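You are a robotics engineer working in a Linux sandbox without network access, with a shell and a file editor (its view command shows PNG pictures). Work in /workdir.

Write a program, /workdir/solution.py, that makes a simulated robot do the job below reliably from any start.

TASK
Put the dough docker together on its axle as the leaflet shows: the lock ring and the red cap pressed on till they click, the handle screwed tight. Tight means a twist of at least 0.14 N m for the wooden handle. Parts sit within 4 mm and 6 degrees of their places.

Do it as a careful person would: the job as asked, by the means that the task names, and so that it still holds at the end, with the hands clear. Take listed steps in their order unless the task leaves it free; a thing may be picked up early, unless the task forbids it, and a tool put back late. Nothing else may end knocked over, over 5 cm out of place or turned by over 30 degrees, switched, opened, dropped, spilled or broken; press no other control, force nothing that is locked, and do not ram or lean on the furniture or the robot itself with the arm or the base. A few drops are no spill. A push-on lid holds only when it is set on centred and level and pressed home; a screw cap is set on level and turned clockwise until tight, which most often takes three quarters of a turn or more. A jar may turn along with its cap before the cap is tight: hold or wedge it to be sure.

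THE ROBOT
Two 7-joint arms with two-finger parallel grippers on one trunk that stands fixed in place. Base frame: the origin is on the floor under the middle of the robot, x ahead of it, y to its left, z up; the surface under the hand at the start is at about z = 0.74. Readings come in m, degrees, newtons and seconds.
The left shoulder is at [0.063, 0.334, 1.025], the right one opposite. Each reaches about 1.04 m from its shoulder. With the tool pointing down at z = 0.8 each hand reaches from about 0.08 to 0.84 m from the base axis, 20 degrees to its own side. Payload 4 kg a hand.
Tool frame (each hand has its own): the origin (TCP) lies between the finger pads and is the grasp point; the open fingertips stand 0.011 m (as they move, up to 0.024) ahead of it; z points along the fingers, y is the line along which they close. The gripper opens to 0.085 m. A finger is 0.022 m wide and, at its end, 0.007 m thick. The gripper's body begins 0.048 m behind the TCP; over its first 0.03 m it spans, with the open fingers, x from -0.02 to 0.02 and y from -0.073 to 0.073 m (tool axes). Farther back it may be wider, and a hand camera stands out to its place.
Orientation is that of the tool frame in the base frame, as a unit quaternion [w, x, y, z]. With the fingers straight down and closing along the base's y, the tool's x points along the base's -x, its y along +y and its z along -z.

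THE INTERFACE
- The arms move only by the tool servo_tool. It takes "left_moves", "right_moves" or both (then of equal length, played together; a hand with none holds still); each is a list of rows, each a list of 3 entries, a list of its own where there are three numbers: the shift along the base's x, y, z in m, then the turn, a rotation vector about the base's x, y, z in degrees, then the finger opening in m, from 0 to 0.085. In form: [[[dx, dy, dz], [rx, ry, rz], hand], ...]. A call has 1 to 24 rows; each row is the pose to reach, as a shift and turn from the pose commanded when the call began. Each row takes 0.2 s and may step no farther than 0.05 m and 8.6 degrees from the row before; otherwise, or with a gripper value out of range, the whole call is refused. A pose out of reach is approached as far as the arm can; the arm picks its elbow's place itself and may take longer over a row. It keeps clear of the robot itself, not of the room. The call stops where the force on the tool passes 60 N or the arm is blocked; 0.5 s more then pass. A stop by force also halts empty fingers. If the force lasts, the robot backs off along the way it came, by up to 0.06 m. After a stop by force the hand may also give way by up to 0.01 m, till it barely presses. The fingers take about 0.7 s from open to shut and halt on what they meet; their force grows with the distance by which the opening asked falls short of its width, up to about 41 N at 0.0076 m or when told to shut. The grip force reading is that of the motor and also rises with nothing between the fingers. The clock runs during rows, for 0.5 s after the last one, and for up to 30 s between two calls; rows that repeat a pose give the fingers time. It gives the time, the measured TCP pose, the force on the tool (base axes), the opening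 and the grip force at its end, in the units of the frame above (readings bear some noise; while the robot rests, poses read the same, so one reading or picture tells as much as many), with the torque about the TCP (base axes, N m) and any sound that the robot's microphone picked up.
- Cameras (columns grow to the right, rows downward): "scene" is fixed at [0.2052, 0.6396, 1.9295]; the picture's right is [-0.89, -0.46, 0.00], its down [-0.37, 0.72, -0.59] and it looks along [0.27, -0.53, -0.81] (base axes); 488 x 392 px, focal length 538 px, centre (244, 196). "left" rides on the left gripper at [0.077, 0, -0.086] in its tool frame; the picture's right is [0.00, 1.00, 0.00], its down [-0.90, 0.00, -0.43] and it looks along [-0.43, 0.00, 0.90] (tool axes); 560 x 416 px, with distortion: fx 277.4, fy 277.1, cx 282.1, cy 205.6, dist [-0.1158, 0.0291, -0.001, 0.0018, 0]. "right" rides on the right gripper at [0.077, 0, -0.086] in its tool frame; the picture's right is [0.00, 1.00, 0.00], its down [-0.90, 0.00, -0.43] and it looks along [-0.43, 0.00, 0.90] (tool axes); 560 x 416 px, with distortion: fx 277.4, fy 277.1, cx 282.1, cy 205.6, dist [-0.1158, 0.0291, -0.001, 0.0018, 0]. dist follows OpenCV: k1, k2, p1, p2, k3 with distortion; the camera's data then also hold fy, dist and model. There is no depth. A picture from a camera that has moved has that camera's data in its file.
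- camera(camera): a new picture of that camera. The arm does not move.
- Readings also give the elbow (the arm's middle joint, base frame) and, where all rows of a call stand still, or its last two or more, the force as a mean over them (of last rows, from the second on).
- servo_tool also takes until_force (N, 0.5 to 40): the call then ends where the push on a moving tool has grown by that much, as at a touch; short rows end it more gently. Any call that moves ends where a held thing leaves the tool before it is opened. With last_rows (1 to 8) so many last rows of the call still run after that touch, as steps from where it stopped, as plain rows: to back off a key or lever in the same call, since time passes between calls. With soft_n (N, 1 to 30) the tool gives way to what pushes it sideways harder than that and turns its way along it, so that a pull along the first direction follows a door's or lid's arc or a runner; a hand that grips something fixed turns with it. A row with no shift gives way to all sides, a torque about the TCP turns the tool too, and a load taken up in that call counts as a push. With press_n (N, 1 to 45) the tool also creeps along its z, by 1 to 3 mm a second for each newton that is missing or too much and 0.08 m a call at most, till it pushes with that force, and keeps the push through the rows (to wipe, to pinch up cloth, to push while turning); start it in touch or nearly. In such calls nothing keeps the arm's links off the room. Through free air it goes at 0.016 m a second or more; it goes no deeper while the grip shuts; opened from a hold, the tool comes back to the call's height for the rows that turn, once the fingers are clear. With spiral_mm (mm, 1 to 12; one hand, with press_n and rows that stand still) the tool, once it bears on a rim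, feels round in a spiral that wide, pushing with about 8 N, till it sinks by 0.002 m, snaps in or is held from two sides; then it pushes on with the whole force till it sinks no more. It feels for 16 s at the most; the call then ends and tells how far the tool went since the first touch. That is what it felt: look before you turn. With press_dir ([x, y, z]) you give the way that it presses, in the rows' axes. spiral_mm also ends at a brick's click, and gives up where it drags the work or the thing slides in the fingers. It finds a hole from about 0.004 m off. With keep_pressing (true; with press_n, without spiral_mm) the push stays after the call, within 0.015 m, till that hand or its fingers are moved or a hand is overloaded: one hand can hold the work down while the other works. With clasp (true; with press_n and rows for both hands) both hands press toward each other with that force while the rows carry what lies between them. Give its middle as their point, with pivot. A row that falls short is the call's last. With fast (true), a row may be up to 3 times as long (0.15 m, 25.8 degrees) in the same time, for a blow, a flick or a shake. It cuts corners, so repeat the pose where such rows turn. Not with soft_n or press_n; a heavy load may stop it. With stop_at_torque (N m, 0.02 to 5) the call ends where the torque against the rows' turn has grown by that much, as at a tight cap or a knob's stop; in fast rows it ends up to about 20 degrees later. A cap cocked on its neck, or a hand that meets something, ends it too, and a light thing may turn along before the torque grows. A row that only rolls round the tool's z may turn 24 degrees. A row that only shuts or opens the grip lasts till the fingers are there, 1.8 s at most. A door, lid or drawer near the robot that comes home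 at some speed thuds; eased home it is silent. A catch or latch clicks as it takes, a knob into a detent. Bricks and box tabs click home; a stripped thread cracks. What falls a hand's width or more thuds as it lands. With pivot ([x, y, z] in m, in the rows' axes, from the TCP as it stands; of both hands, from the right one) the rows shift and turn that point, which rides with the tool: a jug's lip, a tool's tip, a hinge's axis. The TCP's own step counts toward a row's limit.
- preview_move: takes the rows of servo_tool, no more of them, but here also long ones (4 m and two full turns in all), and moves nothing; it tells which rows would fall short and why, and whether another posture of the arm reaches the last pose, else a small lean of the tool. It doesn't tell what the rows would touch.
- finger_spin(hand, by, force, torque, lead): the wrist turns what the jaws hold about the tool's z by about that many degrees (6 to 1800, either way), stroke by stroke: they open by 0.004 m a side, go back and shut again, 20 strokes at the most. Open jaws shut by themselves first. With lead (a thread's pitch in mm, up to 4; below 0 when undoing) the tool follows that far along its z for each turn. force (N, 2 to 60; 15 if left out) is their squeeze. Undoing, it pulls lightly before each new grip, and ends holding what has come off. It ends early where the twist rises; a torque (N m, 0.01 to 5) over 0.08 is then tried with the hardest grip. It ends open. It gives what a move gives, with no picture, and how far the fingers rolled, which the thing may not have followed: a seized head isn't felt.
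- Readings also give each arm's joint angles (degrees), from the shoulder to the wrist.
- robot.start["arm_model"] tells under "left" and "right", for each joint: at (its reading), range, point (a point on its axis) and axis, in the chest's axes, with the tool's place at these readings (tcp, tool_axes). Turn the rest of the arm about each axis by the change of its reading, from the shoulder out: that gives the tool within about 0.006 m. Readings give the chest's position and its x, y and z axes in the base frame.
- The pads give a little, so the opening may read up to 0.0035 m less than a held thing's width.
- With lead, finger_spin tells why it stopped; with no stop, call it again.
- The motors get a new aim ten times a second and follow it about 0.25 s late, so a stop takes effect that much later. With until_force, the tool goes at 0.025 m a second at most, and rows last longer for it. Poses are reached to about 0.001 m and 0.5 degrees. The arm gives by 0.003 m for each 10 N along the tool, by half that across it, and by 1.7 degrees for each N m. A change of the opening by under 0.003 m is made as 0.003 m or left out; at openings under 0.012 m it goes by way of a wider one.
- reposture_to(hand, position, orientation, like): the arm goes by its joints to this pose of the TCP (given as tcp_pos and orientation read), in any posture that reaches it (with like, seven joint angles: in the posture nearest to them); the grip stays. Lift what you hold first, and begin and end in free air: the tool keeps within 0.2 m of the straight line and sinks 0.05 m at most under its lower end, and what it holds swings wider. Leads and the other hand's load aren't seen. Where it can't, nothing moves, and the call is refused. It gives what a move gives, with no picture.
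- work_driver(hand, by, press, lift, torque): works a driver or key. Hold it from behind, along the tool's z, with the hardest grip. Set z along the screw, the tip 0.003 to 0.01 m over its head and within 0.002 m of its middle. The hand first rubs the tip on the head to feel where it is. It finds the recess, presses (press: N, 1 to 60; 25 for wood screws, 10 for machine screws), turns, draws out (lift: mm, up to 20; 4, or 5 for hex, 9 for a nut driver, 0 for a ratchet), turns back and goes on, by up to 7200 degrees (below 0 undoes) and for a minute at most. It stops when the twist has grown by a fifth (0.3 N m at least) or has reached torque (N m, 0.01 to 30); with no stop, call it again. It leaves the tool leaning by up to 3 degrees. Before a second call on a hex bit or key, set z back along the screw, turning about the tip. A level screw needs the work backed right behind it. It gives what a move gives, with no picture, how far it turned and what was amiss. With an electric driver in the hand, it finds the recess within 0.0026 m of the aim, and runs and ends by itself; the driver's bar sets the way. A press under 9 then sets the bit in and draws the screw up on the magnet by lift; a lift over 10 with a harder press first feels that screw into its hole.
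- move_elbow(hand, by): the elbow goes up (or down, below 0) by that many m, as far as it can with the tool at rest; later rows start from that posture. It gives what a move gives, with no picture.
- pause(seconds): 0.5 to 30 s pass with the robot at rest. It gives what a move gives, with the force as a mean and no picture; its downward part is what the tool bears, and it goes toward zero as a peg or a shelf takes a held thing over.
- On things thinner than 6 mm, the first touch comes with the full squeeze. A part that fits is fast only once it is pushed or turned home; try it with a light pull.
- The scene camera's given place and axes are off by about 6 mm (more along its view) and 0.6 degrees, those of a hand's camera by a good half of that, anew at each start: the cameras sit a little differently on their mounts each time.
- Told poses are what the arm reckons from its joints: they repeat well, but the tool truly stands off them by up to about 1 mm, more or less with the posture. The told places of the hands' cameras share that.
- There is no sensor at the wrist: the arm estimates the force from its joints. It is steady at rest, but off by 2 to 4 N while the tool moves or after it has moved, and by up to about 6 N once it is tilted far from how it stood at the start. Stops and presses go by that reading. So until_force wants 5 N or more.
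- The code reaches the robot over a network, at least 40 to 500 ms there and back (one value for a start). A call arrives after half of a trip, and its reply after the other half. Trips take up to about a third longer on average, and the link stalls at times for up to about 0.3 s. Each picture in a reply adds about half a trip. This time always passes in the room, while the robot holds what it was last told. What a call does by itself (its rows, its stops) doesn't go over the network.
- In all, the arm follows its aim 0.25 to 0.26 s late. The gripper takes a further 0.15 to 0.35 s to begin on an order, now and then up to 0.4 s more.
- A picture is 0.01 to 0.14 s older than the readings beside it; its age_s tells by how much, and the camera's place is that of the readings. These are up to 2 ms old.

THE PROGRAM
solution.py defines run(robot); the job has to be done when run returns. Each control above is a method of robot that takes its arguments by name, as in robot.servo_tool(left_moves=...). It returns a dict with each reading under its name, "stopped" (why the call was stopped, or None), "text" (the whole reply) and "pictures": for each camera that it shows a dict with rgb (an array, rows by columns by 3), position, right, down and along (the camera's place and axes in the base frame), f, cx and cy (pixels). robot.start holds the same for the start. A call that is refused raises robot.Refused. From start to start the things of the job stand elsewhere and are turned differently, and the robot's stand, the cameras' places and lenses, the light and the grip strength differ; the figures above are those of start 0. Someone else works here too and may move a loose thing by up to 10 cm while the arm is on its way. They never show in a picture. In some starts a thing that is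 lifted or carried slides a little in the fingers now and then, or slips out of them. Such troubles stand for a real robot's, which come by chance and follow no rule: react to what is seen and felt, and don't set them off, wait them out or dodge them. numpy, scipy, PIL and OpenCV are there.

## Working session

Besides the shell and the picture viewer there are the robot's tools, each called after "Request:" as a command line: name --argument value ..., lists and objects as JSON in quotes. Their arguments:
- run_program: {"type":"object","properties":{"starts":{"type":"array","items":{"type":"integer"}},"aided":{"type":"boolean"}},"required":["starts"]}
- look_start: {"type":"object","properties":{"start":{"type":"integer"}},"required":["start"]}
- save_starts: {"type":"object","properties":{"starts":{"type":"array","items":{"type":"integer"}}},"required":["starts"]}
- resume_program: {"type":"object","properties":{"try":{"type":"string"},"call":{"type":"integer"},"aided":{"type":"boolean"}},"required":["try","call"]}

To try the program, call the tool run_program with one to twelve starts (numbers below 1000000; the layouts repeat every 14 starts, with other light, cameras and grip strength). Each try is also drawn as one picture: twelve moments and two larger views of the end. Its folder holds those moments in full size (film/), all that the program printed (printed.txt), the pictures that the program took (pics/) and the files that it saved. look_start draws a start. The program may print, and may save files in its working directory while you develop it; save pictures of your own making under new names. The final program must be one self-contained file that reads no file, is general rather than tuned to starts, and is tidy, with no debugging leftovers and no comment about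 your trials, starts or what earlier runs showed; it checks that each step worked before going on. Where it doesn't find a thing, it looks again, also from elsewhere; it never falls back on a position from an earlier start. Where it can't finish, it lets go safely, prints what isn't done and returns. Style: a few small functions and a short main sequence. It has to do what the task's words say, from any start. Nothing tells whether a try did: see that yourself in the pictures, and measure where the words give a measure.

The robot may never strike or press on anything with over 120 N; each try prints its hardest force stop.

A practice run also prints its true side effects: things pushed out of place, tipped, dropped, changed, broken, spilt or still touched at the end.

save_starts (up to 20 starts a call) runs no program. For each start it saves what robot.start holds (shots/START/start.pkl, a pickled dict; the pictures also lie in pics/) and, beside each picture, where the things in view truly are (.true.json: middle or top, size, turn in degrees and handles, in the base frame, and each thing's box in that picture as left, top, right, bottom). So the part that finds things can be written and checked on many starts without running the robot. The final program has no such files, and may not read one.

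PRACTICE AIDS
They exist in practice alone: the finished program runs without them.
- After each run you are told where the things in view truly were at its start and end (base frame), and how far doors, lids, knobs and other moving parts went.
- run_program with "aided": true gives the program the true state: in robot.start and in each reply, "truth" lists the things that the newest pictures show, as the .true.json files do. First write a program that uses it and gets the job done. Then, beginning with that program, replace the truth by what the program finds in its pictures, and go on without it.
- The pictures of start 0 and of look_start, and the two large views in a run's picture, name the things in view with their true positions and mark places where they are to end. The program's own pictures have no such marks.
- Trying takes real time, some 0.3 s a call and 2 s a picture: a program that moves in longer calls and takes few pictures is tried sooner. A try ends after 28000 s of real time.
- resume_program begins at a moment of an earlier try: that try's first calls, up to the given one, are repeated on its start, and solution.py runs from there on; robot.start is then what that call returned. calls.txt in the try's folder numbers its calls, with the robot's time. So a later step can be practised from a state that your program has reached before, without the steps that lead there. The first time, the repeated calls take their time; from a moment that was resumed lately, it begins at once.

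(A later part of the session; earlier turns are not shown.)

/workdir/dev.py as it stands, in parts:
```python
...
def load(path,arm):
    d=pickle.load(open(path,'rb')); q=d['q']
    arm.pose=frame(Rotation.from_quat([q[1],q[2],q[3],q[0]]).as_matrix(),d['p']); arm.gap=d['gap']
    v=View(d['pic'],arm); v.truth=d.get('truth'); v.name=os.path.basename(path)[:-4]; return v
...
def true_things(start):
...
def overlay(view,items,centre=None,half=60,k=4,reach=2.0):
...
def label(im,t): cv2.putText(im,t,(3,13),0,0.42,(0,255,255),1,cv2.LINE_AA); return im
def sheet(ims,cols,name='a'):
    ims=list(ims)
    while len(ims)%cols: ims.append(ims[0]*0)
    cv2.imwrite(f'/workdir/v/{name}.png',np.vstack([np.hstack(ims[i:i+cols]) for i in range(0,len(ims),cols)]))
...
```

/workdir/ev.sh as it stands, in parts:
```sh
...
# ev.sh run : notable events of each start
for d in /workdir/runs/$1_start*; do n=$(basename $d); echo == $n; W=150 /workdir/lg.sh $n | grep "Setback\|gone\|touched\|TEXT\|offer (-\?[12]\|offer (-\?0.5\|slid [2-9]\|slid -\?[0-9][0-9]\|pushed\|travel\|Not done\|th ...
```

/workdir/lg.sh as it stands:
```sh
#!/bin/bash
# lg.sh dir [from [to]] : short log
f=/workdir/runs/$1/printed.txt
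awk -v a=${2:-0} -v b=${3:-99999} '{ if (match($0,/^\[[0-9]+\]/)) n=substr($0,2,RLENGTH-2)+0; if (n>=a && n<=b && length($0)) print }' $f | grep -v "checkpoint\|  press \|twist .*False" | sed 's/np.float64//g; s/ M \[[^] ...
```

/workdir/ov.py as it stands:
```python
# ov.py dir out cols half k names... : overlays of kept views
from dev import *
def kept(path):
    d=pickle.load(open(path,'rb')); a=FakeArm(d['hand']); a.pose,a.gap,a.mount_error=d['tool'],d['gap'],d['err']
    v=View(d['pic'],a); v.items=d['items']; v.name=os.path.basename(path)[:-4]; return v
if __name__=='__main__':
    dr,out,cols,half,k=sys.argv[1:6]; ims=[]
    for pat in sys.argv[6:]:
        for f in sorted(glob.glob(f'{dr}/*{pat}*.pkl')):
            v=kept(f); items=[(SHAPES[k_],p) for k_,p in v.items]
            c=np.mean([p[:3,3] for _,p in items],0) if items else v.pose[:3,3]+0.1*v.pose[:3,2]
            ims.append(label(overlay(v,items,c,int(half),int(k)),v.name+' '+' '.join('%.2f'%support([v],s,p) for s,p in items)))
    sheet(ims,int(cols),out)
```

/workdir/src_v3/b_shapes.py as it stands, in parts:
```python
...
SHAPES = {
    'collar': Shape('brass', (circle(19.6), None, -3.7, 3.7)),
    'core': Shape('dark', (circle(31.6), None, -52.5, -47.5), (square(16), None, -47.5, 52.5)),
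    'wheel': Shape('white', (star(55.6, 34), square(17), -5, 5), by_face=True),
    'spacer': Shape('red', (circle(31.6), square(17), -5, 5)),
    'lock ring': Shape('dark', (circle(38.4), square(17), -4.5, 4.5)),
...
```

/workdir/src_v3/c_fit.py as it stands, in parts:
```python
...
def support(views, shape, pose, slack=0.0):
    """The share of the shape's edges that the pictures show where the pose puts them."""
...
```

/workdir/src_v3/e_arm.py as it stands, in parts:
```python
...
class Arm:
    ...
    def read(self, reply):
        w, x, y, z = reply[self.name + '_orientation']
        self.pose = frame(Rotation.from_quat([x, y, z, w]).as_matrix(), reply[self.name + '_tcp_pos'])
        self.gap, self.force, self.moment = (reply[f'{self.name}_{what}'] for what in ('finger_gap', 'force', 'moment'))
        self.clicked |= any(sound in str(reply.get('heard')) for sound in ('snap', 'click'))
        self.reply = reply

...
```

View /workdir/runs/022_start37/film.png

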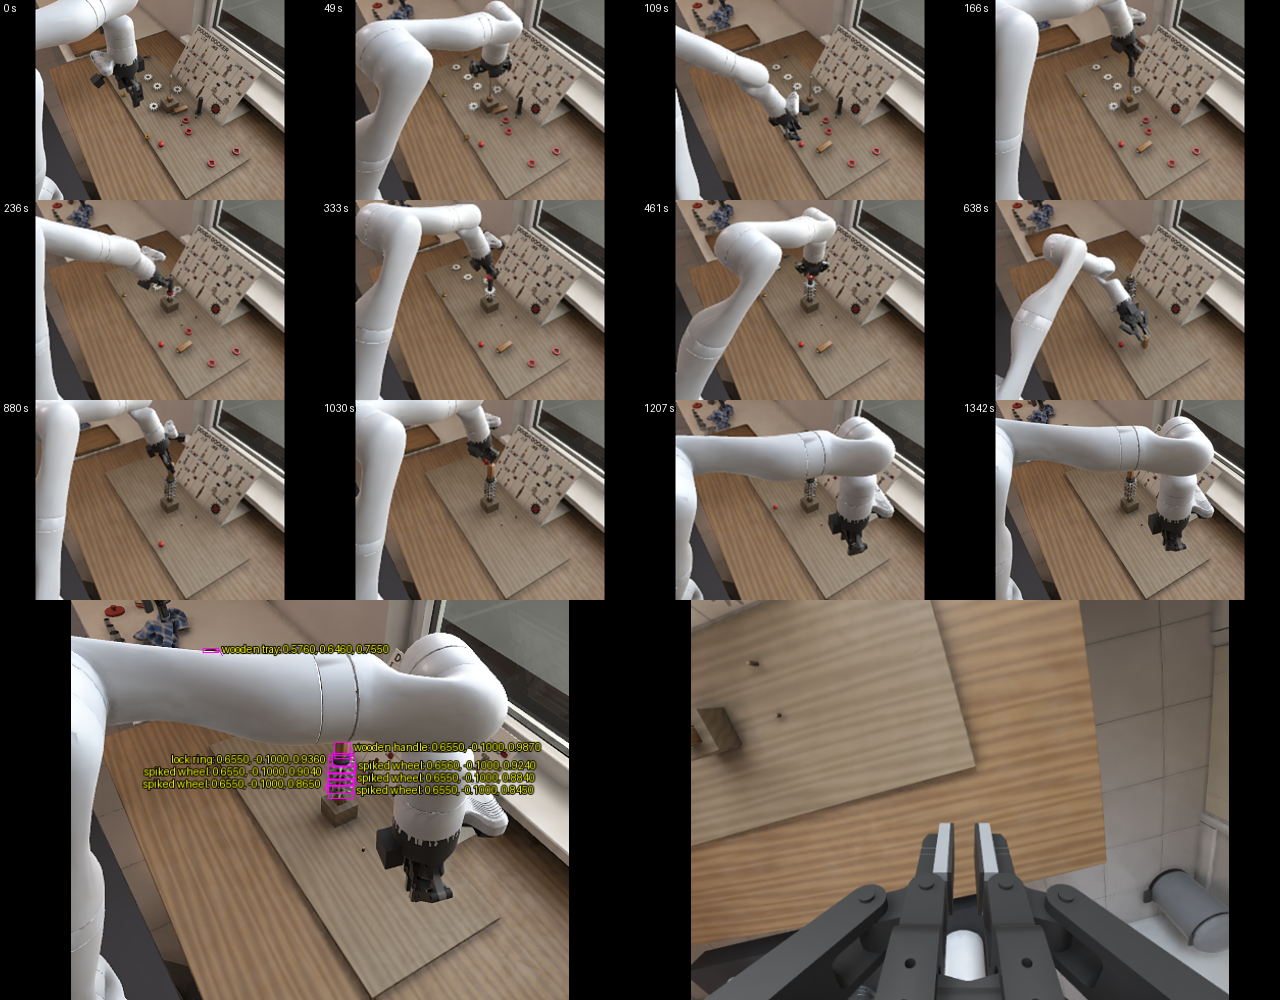

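```bash
cd /workdir && W=210 ./lg.sh 022_start37 468 745 | grep -v "preview\|drifted\|sight" | awk '!/offer|held cap/ || c++<3 || /offer \(0, 0/' ; echo; W=210 ./lg.sh 022_start35 118 200 | grep -v "preview\|drifted"
```

```text
[471] confirm cap [0. -0.6 -0. ] [-0. 0. -0.1] [0.98]
[475] picked cap r z 0.7815 err [0.1 -0.6 -0.2] att [5. 22. 0.] F [-0.8, 1.4, 0.7] gap 0.0217 q [14, 35, 4, 128, 4, -5, -10] 
[477] travel r z 0.9388 err [0. 0. 0.] att [5. 22. 0.] F [-2.5, -0.1, -0.7] gap 0.0105 q [12, 13, 2, 118, 3, 27, -8] stopped in row 8 (right hand): the held thing left the tool; the comma {'heard': 'thud'}
[477] SETBACK
Setback: stopped in row 8 (right hand): the held thing left the tool
[487] found [('cap', [0.502, -0.26, 0.761], 0, (0.87))]
[492] confirm cap [-0.3 -0.3 -0. ] [-0. 0. 0.1] [0.97]
[496] picked cap r z 0.7815 err [0. -0.2 -0.2] att [9. 22. -0.] F [-1.7, 0.2, 0.9] gap 0.0217 q [10, 35, 1, 129, 10, -6, -10] 
[498] travel r z 1.0906 err [0. 0. 0.] att [9. 22. 0.] F [-1.8, 0.1, -1.6] gap 0.0105 q [-2, 3, -11, 99, 1, 55, 0] stopped in row 17 (right hand): the held thing left the tool; the comm {'heard': 'thud'}
[498] SETBACK
Setback: stopped in row 17 (right hand): the held thing left the tool
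[507] found []
[531] board (array([0.6551, -0.1002]), (-3.7499999999999996))
[531] found [('cap', [0.589, -0.398, 0.761], 0, (0.77))]
[534] confirm cap [-0.6 3.9 -0. ] [-0. 0. -3.] [0.55]
[538] picked cap r z 0.7819 err [0.2 0.3 0.2] att [-4. 22. 0.] F [-0.5, -0.5, -0.1] gap 0.0236 q [-11, 40, -4, 112, 6, 6, -2] 
[542] held cap ref 6.1 slid -2.2 [-1.2 0. 0. ] 0.0 0.45 | est-true [0.7 -1.2 -2.8] tilt 90 z [1.039, 1.064]
[545] offer (0, 0) depth 0.2 off [0.1 0.2] r z 1.0556 err [-0. 0.3 -0.1] att [21. 22. -0.] F [-1.3, 0.1, 0.3] gap 0.0236 q [11, 31, -18, 68, 12, 60, -8] stopped in row 7 (right hand): the force on the tool chan
[548] held cap ref 6.1 slid -1.2 [0.3 -0.1 -0. ] 0.0 0.43 | est-true [1.6 -0.2 -2.6] tilt 90 z [1.039, 1.064]
[594] SETBACK
Setback: the cap would not go on.
[600] put down -0.2 r z 0.7816 err [0.2 0.6 0.8] att [35. 22. 0.] F [-1.6, -0.2, 1.0] gap 0.0232 q [31, 42, -5, 108, 19, 8, -17] 
[608] found [('cap', [0.518, -0.015, 0.761], 0, (0.56))]
[613] confirm cap [-1.3 0.2 -0. ] [-0. 0. 5.8] [0.49]
[617] picked cap r z 0.7820 err [0.3 0.3 0.3] att [30. 22. 0.] F [-1.0, 1.2, 0.4] gap 0.0239 q [34, 42, -2, 108, 20, 9, -24] 
[624] offer (0, 0) depth -0.0 off [1. 0.9] r z 1.0557 err [0.8 0.8 0.1] att [21. 23. 0.] F [-1.7, 0.6, 1.5] gap 0.0239 q [15, 30, -11, 68, 7, 59, -4] stopped in row 7 (right hand): the force on the tool changed
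[673] SETBACK
Setback: the cap would not go on.
[679] put down 0.5 r z 0.7822 err [0. 0.3 1.5] att [35. 22. 0.] F [-1.2, -0.2, 3.2] gap 0.0229 q [32, 42, -4, 108, 14, 8, -14] 
[687] found [('cap', [0.515, -0.015, 0.763], 89, (0.65))]
[711] board (array([0.6557, -0.0998]), (-3.7499999999999996))
[711] found [('cap', [0.517, -0.015, 0.761], 0, (0.62))]
[716] confirm cap [-0.1 -0. -0. ] [0. 0. -1.6] [0.8]
[720] picked cap l z 0.7797 err [-0.1 -0.2 0. ] att [-21. 37. -0.] F [-0.7, -0.6, 1.8] gap 0.0217 q [77, 53, 47, 120, 43, -23, -80] 
[725] put down -1.1 l z 0.7767 err [0.1 -0.2 -0.1] att [-127. -52. -0.] F [0.0, 0.2, 1.0] gap 0.0217 q [47, 74, -35, 61, 74, 98, 34] 
[736] found [('cap', [0.516, -0.016, 0.761], 0, (0.88))]
[741] confirm cap [-0.3 -0.1 -0. ] [-0. 0. -0.8] [0.96]
[745] picked cap r z 0.7814 err [-0. 0. -0.3] att [33. 22. -0.] F [0.2, 0.7, 0.4] gap 0.0217 q [32, 42, -4, 108, 21, 9, -21] 

[124] board (array([0.6732, -0.069 ]), (0.0))
[124] found [('wheel', [0.738, 0.156, 0.757], 0, (0.95)), ('wheel', [0.626, 0.174, 0.757], 0, (0.95)), ('wheel', [0.772, 0.264, 0.757], 0, (0.94)), ('wheel', [0.65, 0.068, 0.757], 0, (0.94)), ('wheel', [0.523, 
[124] SETBACK
Setback: the wheel fell beside the axle.
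[132] confirm wheel [-0.8 -1.1 0. ] [0. 0. 0.1] [0.9]
[136] picked wheel l z 0.7770 err [-0. 0.1 1. ] att [-30. 22. 0.] F [-0.5, 0.4, 2.4] gap 0.056 q [18, 50, -8, 88, 8, 20, 2] 
[138] held wheel ref 0.0 slid 0.0 [0.4 -1.9 0. ] -0.3 0.87 | est-true [-0.6 -1.8 1.9] tilt 0 z [0.974, 0.984]
[138] sight [0.6726 -0.0704] [0.5 -0.2] 0.8 0.84
[141] offer (0, 0) depth 10.8 off [-0.2 -0.2] l z 0.9527 err [-0.2 -0.2 -0.6] att [-36. 22. 0.] F [-0.2, -1.6, 0.1] gap 0.056 q [28, 48, -10, 55, 8, 56, -1] 
[142] low 0.8952 l z 0.9187 err [0.1 0.3 -0.3] att [-36. 22. 0.] F [1.5, -0.5, 2.0] gap 0.056 q [28, 50, -10, 58, 8, 51, -1] 
[145] inspect wheel 0.6 0.75 [-0.2 0.6] others [(18, 0.35)] | est-true [-0.6 -0.8 0.6] tilt 0 z [0.84, 0.85]
[152] found [('spacer', [0.715, -0.414, 0.757], 0, (0.83)), ('spacer', [0.819, -0.362, 0.753], 37, (0.78))]
[155] confirm spacer [-0.2 -1. 0. ] [-0. 0. 0.7] [0.88]
[159] picked spacer r z 0.7794 err [0.5 -0. 0.5] att [63. 32. -0.] F [-3.4, 0.1, 0.3] gap 0.0319 q [-19, 60, -42, 89, 18, 23, 48] 
[162] held spacer ref 0.0 slid 0.0 [-0.3 -1.1 -0. ] -0.3 0.86 | est-true [0.4 -0.5 1.4] tilt 0 z [0.973, 0.983]
[162] sight [0.6737 -0.0691] [1. 1.3] -1.3 0.77
[165] offer (0, 0) depth 10.3 off [-0.2 -0.1] r z 0.9560 err [-0.2 0. -0.5] att [4. 32. -0.] F [-1.7, -1.1, -1.8] gap 0.0319 q [34, 34, 8, 85, 17, 33, -37] 
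[166] low 0.8954 r z 0.9217 err [-0.2 0.1 -0.1] att [4. 32. -0.] F [-3.2, 0.0, 0.1] gap 0.0319 q [35, 37, 9, 88, 17, 28, -39] 
[169] inspect spacer -1.5 0.95 [-0.1 -0.1] others [(9, 0.69)] | est-true [0.6 -0.2 -1.5] tilt 0 z [0.85, 0.86]
[173] confirm wheel [-0.3 -1.5 0. ] [0. 0. -0.] [0.94]
[177] picked wheel l z 0.7761 err [0.1 -0.4 0.1] att [-15. 22. 0.] F [0.0, -1.8, 0.1] gap 0.0543 q [14, 55, -1, 75, 1, 28, 0] 
[180] held wheel ref 0.0 slid 0.0 [-0.5 -1.9 0. ] -0.9 0.82 | est-true [0.2 -1.2 0.5] tilt 0 z [0.975, 0.985]
[180] sight [0.6739 -0.0696] [0.2 -0.5] -0.8 0.9
[183] offer (0, 0) depth 1.6 off [0.6 -0.9] l z 0.9624 err [0.4 -0.9 0. ] att [8. 22. -0.] F [-0.7, 0.4, 2.5] gap 0.054 q [43, 53, 11, 43, 7, 69, -47] stopped in row 8 (left hand): the force on the tool changed
[186] held wheel ref 0.0 slid 0.0 [-1.4 1. 0. ] -6.5 0.72 | est-true [1.3 -1.9 0.7] tilt 5 z [0.971, 0.986]
[186] sight [0.6738 -0.0696] [-0.1 -0.1] -1.4 0.9
[189] offer (-1, 0) depth -1.7 off [0.4 0.8] l z 0.9657 err [0.5 -0.1 -0. ] att [-77. 22. 0.] F [0.8, -1.2, 1.9] gap 0.054 q [20, 56, -22, 39, 2, 72, 47] stopped in row 7 (left hand): the force on the tool chan
[192] held wheel ref 0.0 slid 0.0 [-0.4 -0.2 0. ] -0.3 0.62 | est-true [-1.5 -0.5 0.3] tilt 5 z [0.971, 0.986]
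[192] sight [0.6712 -0.0694] [-2.6 0.2] -0.3 0.94
[195] offer (1, 0) depth 9.7 off [0.4 -1. ] l z 0.9543 err [0.2 -0. -0. ] att [-77. 22. 0.] F [0.7, -1.6, 1.6] gap 0.054 q [20, 56, -22, 40, 2, 70, 47] 
[196] low 0.8943 l z 0.9183 err [0.2 0.1 -0.7] att [-77. 22. 0.] F [2.3, -0.2, 1.0] gap 0.054 q [19, 57, -22, 45, 2, 65, 48] 
[199] inspect wheel 3.2 0.82 [0.5 0.8] others [(20, 0.32)] | est-true [-1.3 -0.6 3.2] tilt 0 z [0.86, 0.87]
```

```bash
cd /workdir && ls runs/022_start37/*.pkl | grep -v cp_ | tail -32 | xargs -n1 basename | tr '\n' ' '; ls runs/022_start35/01*.pkl | xargs -n1 basename | tr '\n' ' '
```

```text
0383_after.pkl 0471_hover.pkl 0476_grip.pkl 0492_hover.pkl 0497_grip.pkl 0534_hover.pkl 0539_grip.pkl 0542_sight.pkl 0548_sight.pkl 0554_sight.pkl 0560_sight.pkl 0566_sight.pkl 0572_sight.pkl 0578_sight.pkl 0584_sight.pkl 0590_sight.pkl 0613_hover.pkl 0618_grip.pkl 0621_sight.pkl 0627_sight.pkl 0633_sight.pkl 0639_sight.pkl 0645_sight.pkl 0651_sight.pkl 0657_sight.pkl 0663_sight.pkl 0669_sight.pkl 0716_hover.pkl 0741_hover.pkl 0746_grip.pkl 0749_sight.pkl 0756_after.pkl 0101_after.pkl 0103_after.pkl 0132_hover.pkl 0138_sight.pkl 0145_after.pkl 0155_hover.pkl 0162_sight.pkl 0169_after.pkl 0173_hover.pkl 0180_sight.pkl 0186_sight.pkl 0192_sight.pkl 0199_after.pkl 
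```

```bash
cd /workdir && W=230 ./lg.sh 022_start35 84 124 | grep -v "preview\|drifted"; python3 ov.py runs/022_start37 a 4 50 3 0534_h 0539_g 0542_s 0613_h 0618_g 0716_h 0741_h 0749_s; python3 - <<'EOF'
import pickle
for n in ('0534','0613','0716','0741'):
    print([ (t['centre'],t['yaw'],t['tilt'],t['foot_top_z']) for t in pickle.load(open(f'/workdir/runs/022_start37/{n}_hover.pkl','rb'))['truth'] if t['name']=='handle cap'])
EOF
ls runs/022_start35/00*.pkl | xargs -n1 basename | tr '\n' ' '
```

```text
[84] inspect core 0.2 0.75 [-0.7 0.6] others [(22, 0.4)] | est-true [0.7 -0.5 -0.3] tilt 0 z [0.835, 0.94]
[88] confirm wheel [-0.8 -1.1 0. ] [0. 0. 0.1] [0.94]
[92] picked wheel l z 0.7765 err [0.3 0.1 0.5] att [-28. 22. 0.] F [-0.2, -0.7, 2.2] gap 0.056 q [18, 62, -11, 60, 12, 37, -3] 
[95] held wheel ref 0.0 slid 0.0 [-0.1 -1.7 0. ] -0.3 0.84 | est-true [-1.2 -1.6 0.1] tilt 0 z [0.975, 0.985]
[95] sight [0.6722 -0.0702] [-2.2 -0.1] 0.5 0.62
[96] offer (0, 0) depth -34.0 off [-0.5 -0.1] l z 0.9983 err [0. 0. 0.] att [-37. 22. -0.] F [0.4, -0.7, 0.8] gap 0.0445 q [27, 47, -14, 49, 10, 63, -1] stopped in row 2 (left hand): the held thing left the tool; the comman {'hear
[99] inspect wheel 1.0 0.05 [0. -0.] others [] | est-true [22.2 -138.2 89. ] tilt 0 z [0.752, 0.762]
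[101] inspect wheel 1.5 0.05 [0. 0.] others [] | est-true [22.2 -138.2 89.5] tilt 0 z [0.752, 0.762]
[103] inspect wheel 1.1 0.06 [-0. -0.] others [] | est-true [22.1 -138.2 89.1] tilt 0 z [0.752, 0.762]
[124] board (array([0.6732, -0.069 ]), (0.0))
[124] found [('wheel', [0.738, 0.156, 0.757], 0, (0.95)), ('wheel', [0.626, 0.174, 0.757], 0, (0.95)), ('wheel', [0.772, 0.264, 0.757], 0, (0.94)), ('wheel', [0.65, 0.068, 0.757], 0, (0.94)), ('wheel', [0.523, -0.292, 0.757], 0, (
[124] SETBACK
Setback: the wheel fell beside the axle.
[([0.586, -0.392, 0.763], 37.0, 90, [0.75, 0.775])]
[([0.515, -0.015, 0.763], 74.0, 90, [0.75, 0.775])]
[([0.514, -0.015, 0.763], 70.0, 90, [0.75, 0.775])]
[([0.515, -0.016, 0.76], -118.0, 0, [0.752, 0.769])]
0035_hover.pkl 0054_hover.pkl 0060_sight.pkl 0067_after.pkl 0070_hover.pkl 0076_sight.pkl 0084_after.pkl 0088_hover.pkl 0095_sight.pkl 0099_after.pkl 
```

View /workdir/v/a.png

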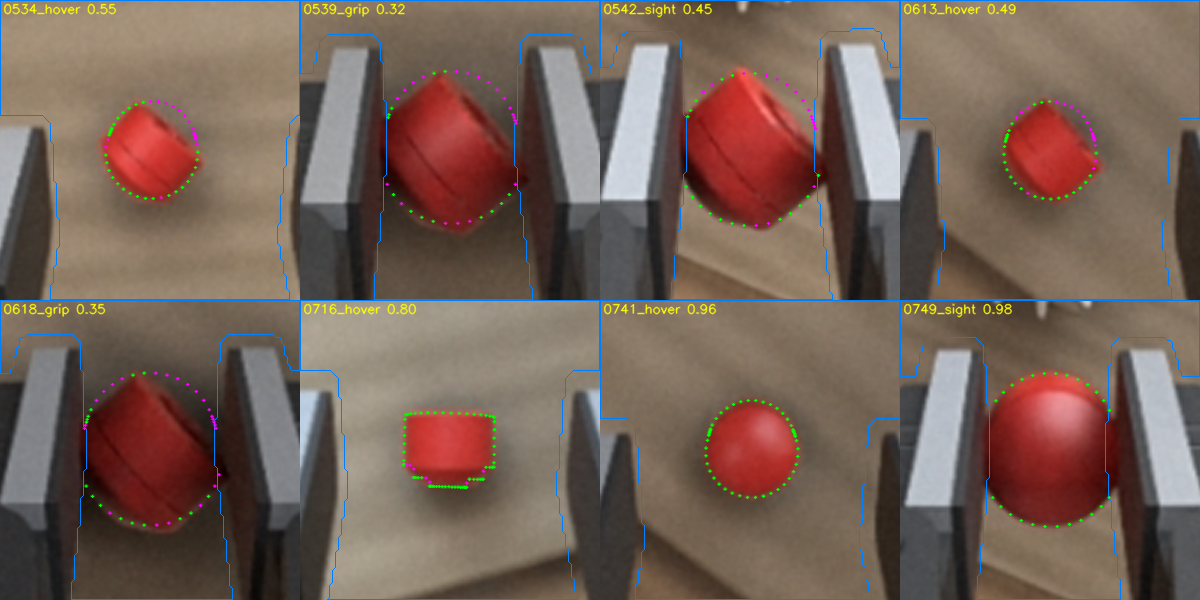

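```bash
cd /workdir; python3 - <<'EOF'
import re,glob,collections,numpy as np
C=collections.defaultdict(list);H=collections.defaultdict(list);I=collections.defaultdict(list)
for f in glob.glob('/workdir/runs/02[12]*/printed.txt'):
    L=open(f).read()
    for k,q in re.findall(r'confirm ([a-z ]+) \[.*\] \[(.*)\]',L): C[k].append(max(map(float,q.split())))
    for k,q in re.findall(r'held ([a-z ]+) ref.* ([\d.]+) \|',L): H[k].append(float(q))
    for k,q in re.findall(r'inspect ([a-z ]+) [-\d.]+ ([\d.]+)',L): I[k].append(float(q))
for n,D in (('confirm',C),('held',H),('inspect',I)):
    for k in D: print(n,k,len(D[k]),sorted(D[k])[:9],np.median(D[k]))
EOF
```

```text
confirm wheel 60 [0.74, 0.75, 0.77, 0.79, 0.8, 0.8, 0.8, 0.81, 0.82] 0.905
confirm collar 31 [0.79, 0.82, 0.83, 0.84, 0.86, 0.86, 0.89, 0.89, 0.89] 0.91
confirm core 11 [0.5, 0.55, 0.55, 0.57, 0.57, 0.57, 0.57, 0.59, 0.66] 0.57
confirm spacer 51 [0.53, 0.77, 0.79, 0.8, 0.8, 0.81, 0.81, 0.81, 0.81] 0.84
confirm lock ring 13 [0.43, 0.48, 0.48, 0.49, 0.5, 0.51, 0.56, 0.57, 0.58] 0.56
confirm handle 25 [0.52, 0.72, 0.72, 0.73, 0.76, 0.76, 0.81, 0.82, 0.83] 0.86
confirm cap 14 [0.49, 0.55, 0.8, 0.85, 0.91, 0.92, 0.92, 0.93, 0.94] 0.925
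held collar 19 [0.64, 0.67, 0.7, 0.71, 0.76, 0.76, 0.76, 0.77, 0.78] 0.78
held core 10 [0.33, 0.34, 0.35, 0.38, 0.38, 0.38, 0.39, 0.42, 0.42] 0.38
held wheel 57 [0.62, 0.69, 0.69, 0.72, 0.72, 0.74, 0.75, 0.76, 0.77] 0.87
held spacer 41 [0.73, 0.79, 0.8, 0.81, 0.81, 0.84, 0.85, 0.85, 0.85] 0.88
held lock ring 10 [0.72, 0.73, 0.74, 0.79, 0.8, 0.82, 0.83, 0.85, 0.85] 0.81
held handle 10 [0.49, 0.6, 0.61, 0.62, 0.64, 0.65, 0.66, 0.66, 0.67] 0.645
held cap 32 [0.43, 0.43, 0.43, 0.44, 0.45, 0.45, 0.45, 0.45, 0.45] 0.49
inspect collar 19 [0.5, 0.57, 0.61, 0.62, 0.63, 0.63, 0.64, 0.65, 0.66] 0.67
inspect core 10 [0.67, 0.71, 0.72, 0.75, 0.76, 0.77, 0.77, 0.8, 0.83] 0.765
inspect wheel 53 [0.05, 0.05, 0.06, 0.75, 0.79, 0.81, 0.81, 0.82, 0.82] 0.88
inspect spacer 40 [0.87, 0.88, 0.88, 0.88, 0.89, 0.9, 0.91, 0.91, 0.92] 0.93
inspect lock ring 10 [0.51, 0.55, 0.67, 0.73, 0.73, 0.78, 0.83, 0.85, 0.85] 0.755
inspect handle 18 [0.66, 0.7, 0.7, 0.72, 0.73, 0.76, 0.77, 0.78, 0.78] 0.78
inspect cap 9 [0.66, 0.69, 0.72, 0.73, 0.76, 0.84, 0.88, 0.89, 0.91] 0.76
```

```bash
cd /workdir && cat > t16.py <<'EOF'
from ov import *
kind,tag=sys.argv[1:3]; ims=[]
for f in sorted(glob.glob(f'runs/{sys.argv[3]}/*{tag}.pkl')):
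    v=kept(f)
    if v.items[0][0]!=kind: continue
    s,p=SHAPES[kind],v.items[0][1]
    ims.append(label(overlay(v,[(s,p)],None,int(sys.argv[4]),int(sys.argv[5])),f[5:22]+' %.2f'%support([v],s,p)))
sheet(ims[:10],5)
EOF
python3 t16.py "lock ring" hover "02[12]*" 50 3
```

```text
(no output)
```

View /workdir/v/a.png

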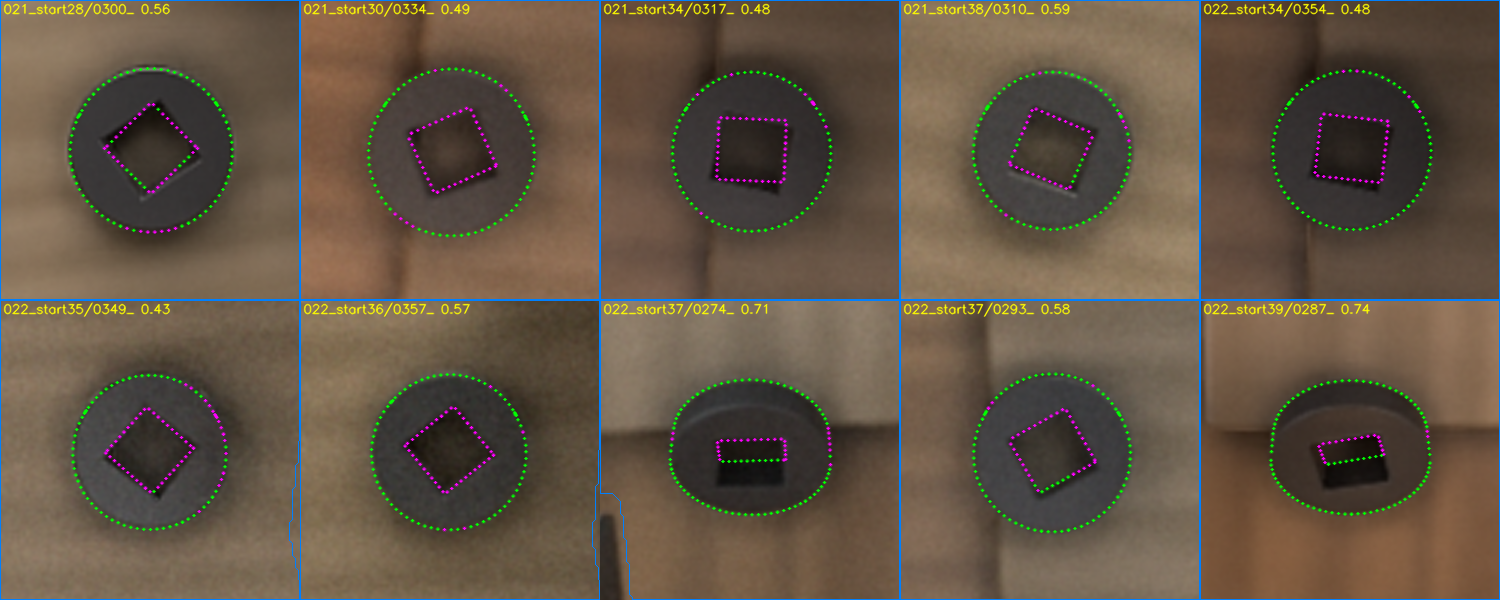

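```bash
cd /workdir && python3 - <<'EOF'
from dev import *
import collections
C=collections.defaultdict(list)
for st in range(14):
    for k,t in true_things(st): C[k].append(t['tilt'])
for k in C: print(k,sorted(collections.Counter(C[k]).items()))
EOF
grep -h "inspect" runs/02[12]*/printed.txt | grep "tilt 1[0-9][0-9]" | awk '{print $3,$4}' | sed 's/ [-0-9.]*$//' | sort | uniq -c; for s in 35 36 37 39; do W=200 ./lg.sh 022_start$s | grep -v "preview\|drifted" | grep -B3 -A7 " travel " | grep "picked\|travel\|found\|confirm" | sed 's/ err .*gap/ gap/' | cut -c1-150; echo; done
```

```text
collar [(0, 24), (48, 1), (49, 1), (180, 2)]
core [(0, 14)]
wheel [(0, 60), (18, 1), (19, 1), (20, 2), (21, 1), (22, 2), (25, 2), (26, 1)]
spacer [(0, 53), (37, 1), (40, 1), (44, 1)]
lock ring [(0, 12), (36, 1), (38, 1)]
handle [(91, 14)]
cap [(0, 14)]
axle [(0, 14)]
      3 collar
      1 wheel
[292] found [('spacer', [0.677, -0.37, 0.757], 0, (0.82))]
[295] confirm spacer [-0.3 -0.1 0. ] [0. 0. -1.2] [0.81]
[299] picked spacer r z 0.7802 gap 0.0319 q [-6, 47, -4, 95, 7, 16, -4] 
[300] travel r z 0.8467 gap 0.0199 q [-7, 40, -5, 93, 6, 25, -4] stopped in row 4 (right hand): the held thing left the tool; the comma 
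[310] found [('spacer', [0.678, -0.37, 0.757], 0, (0.81))]
[313] confirm spacer [-0.7 0. 0. ] [0. 0. -1.1] [0.81]
[317] picked spacer r z 0.7789 gap 0.0311 q [-14, 48, -15, 94, 28, 18, -18] 

[131] found [('spacer', [0.765, -0.295, 0.757], 0, (0.85)), ('spacer', [0.709, -0.141, 0.757], 0, (0.85)), ('spacer', [0.78, -0.23, 0.754], 43, (0.77)
[134] confirm spacer [-0.4 -0.2 0. ] [-0. -0. 0.7] [0.82]
[138] picked spacer r z 0.7801 gap 0.032 q [24, 44, -2, 102, 10, 12, -13] 
[139] travel r z 0.9699 gap 0.0198 q [19, 27, -8, 91, 8, 41, -9] stopped in row 10 (right hand): the held thing left the tool; the comm {'heard': 't
[149] found [('cap', [0.489, -0.081, 0.761], 0, (0.84)), ('spacer', [0.59, -0.092, 0.757], 0, (0.8)), ('spacer', [0.709, -0.142, 0.757], 0, (0.76))]
[152] confirm spacer [-0.4 0. 0. ] [-0. -0. 1.7] [0.8]
[156] picked spacer r z 0.7792 gap 0.0314 q [17, 45, -12, 103, 39, 14, -38] 

[270] found [('lock ring', [0.773, 0.298, 0.755], 35, (0.67))]
[274] confirm lock ring [-0.4 0.5 -0. ] [-0. -0. 0.2] [0.71]
[278] picked lock ring l z 0.7724 gap 0.0387 q [-9, 80, -27, 18, 10, 86, 98] 
[280] travel l z 0.8798 gap 0.0267 q [2, 59, -9, 42, 8, 80, 23] stopped in row 19 (left hand): the held thing left the tool; the comma {'heard': 'thu
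[290] found [('lock ring', [0.734, 0.28, 0.757], 0, (0.56))]
[293] confirm lock ring [-0.1 -0.1 0. ] [0. -0. -0.4] [0.58]
[297] picked lock ring l z 0.7780 gap 0.0387 q [6, 52, 4, 82, -10, 24, 11] 
[471] confirm cap [0. -0.6 -0. ] [-0. 0. -0.1] [0.98]
[475] picked cap r z 0.7815 gap 0.0217 q [14, 35, 4, 128, 4, -5, -10] 
[477] travel r z 0.9388 gap 0.0105 q [12, 13, 2, 118, 3, 27, -8] stopped in row 8 (right hand): the held thing left the tool; the comma {'heard': 't
[487] found [('cap', [0.502, -0.26, 0.761], 0, (0.87))]
[492] confirm cap [-0.3 -0.3 -0. ] [-0. 0. 0.1] [0.97]
[496] picked cap r z 0.7815 gap 0.0217 q [10, 35, 1, 129, 10, -6, -10] 
[498] travel r z 1.0906 gap 0.0105 q [-2, 3, -11, 99, 1, 55, 0] stopped in row 17 (right hand): the held thing left the tool; the comm {'heard': 'thu
[507] found []
[531] found [('cap', [0.589, -0.398, 0.761], 0, (0.77))]
[534] confirm cap [-0.6 3.9 -0. ] [-0. 0. -3.] [0.55]
[538] picked cap r z 0.7819 gap 0.0236 q [-11, 40, -4, 112, 6, 6, -2] 

[304] found [('lock ring', [0.646, 0.311, 0.757], 0, (0.64))]
[307] confirm lock ring [0.1 -0.1 0. ] [-0. -0. -0.5] [0.51]
[311] picked lock ring l z 0.7786 gap 0.0384 q [2, 44, 0, 102, 3, 12, -3] 
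[313] travel l z 0.9645 gap 0.0272 q [0, 27, -2, 91, 2, 40, -2] stopped in row 10 (left hand): the held thing left the tool; the comma {'heard': 't
[323] found [('handle', [0.585, 0.181, 0.791], 0, (0.79)), ('lock ring', [0.646, 0.313, 0.757], 0, (0.63))]
[326] confirm lock ring [0.3 -0. 0. ] [-0. -0. -0.4] [0.5]
[330] picked lock ring l z 0.7782 gap 0.0388 q [4, 44, 4, 102, -22, 12, 24] 
```

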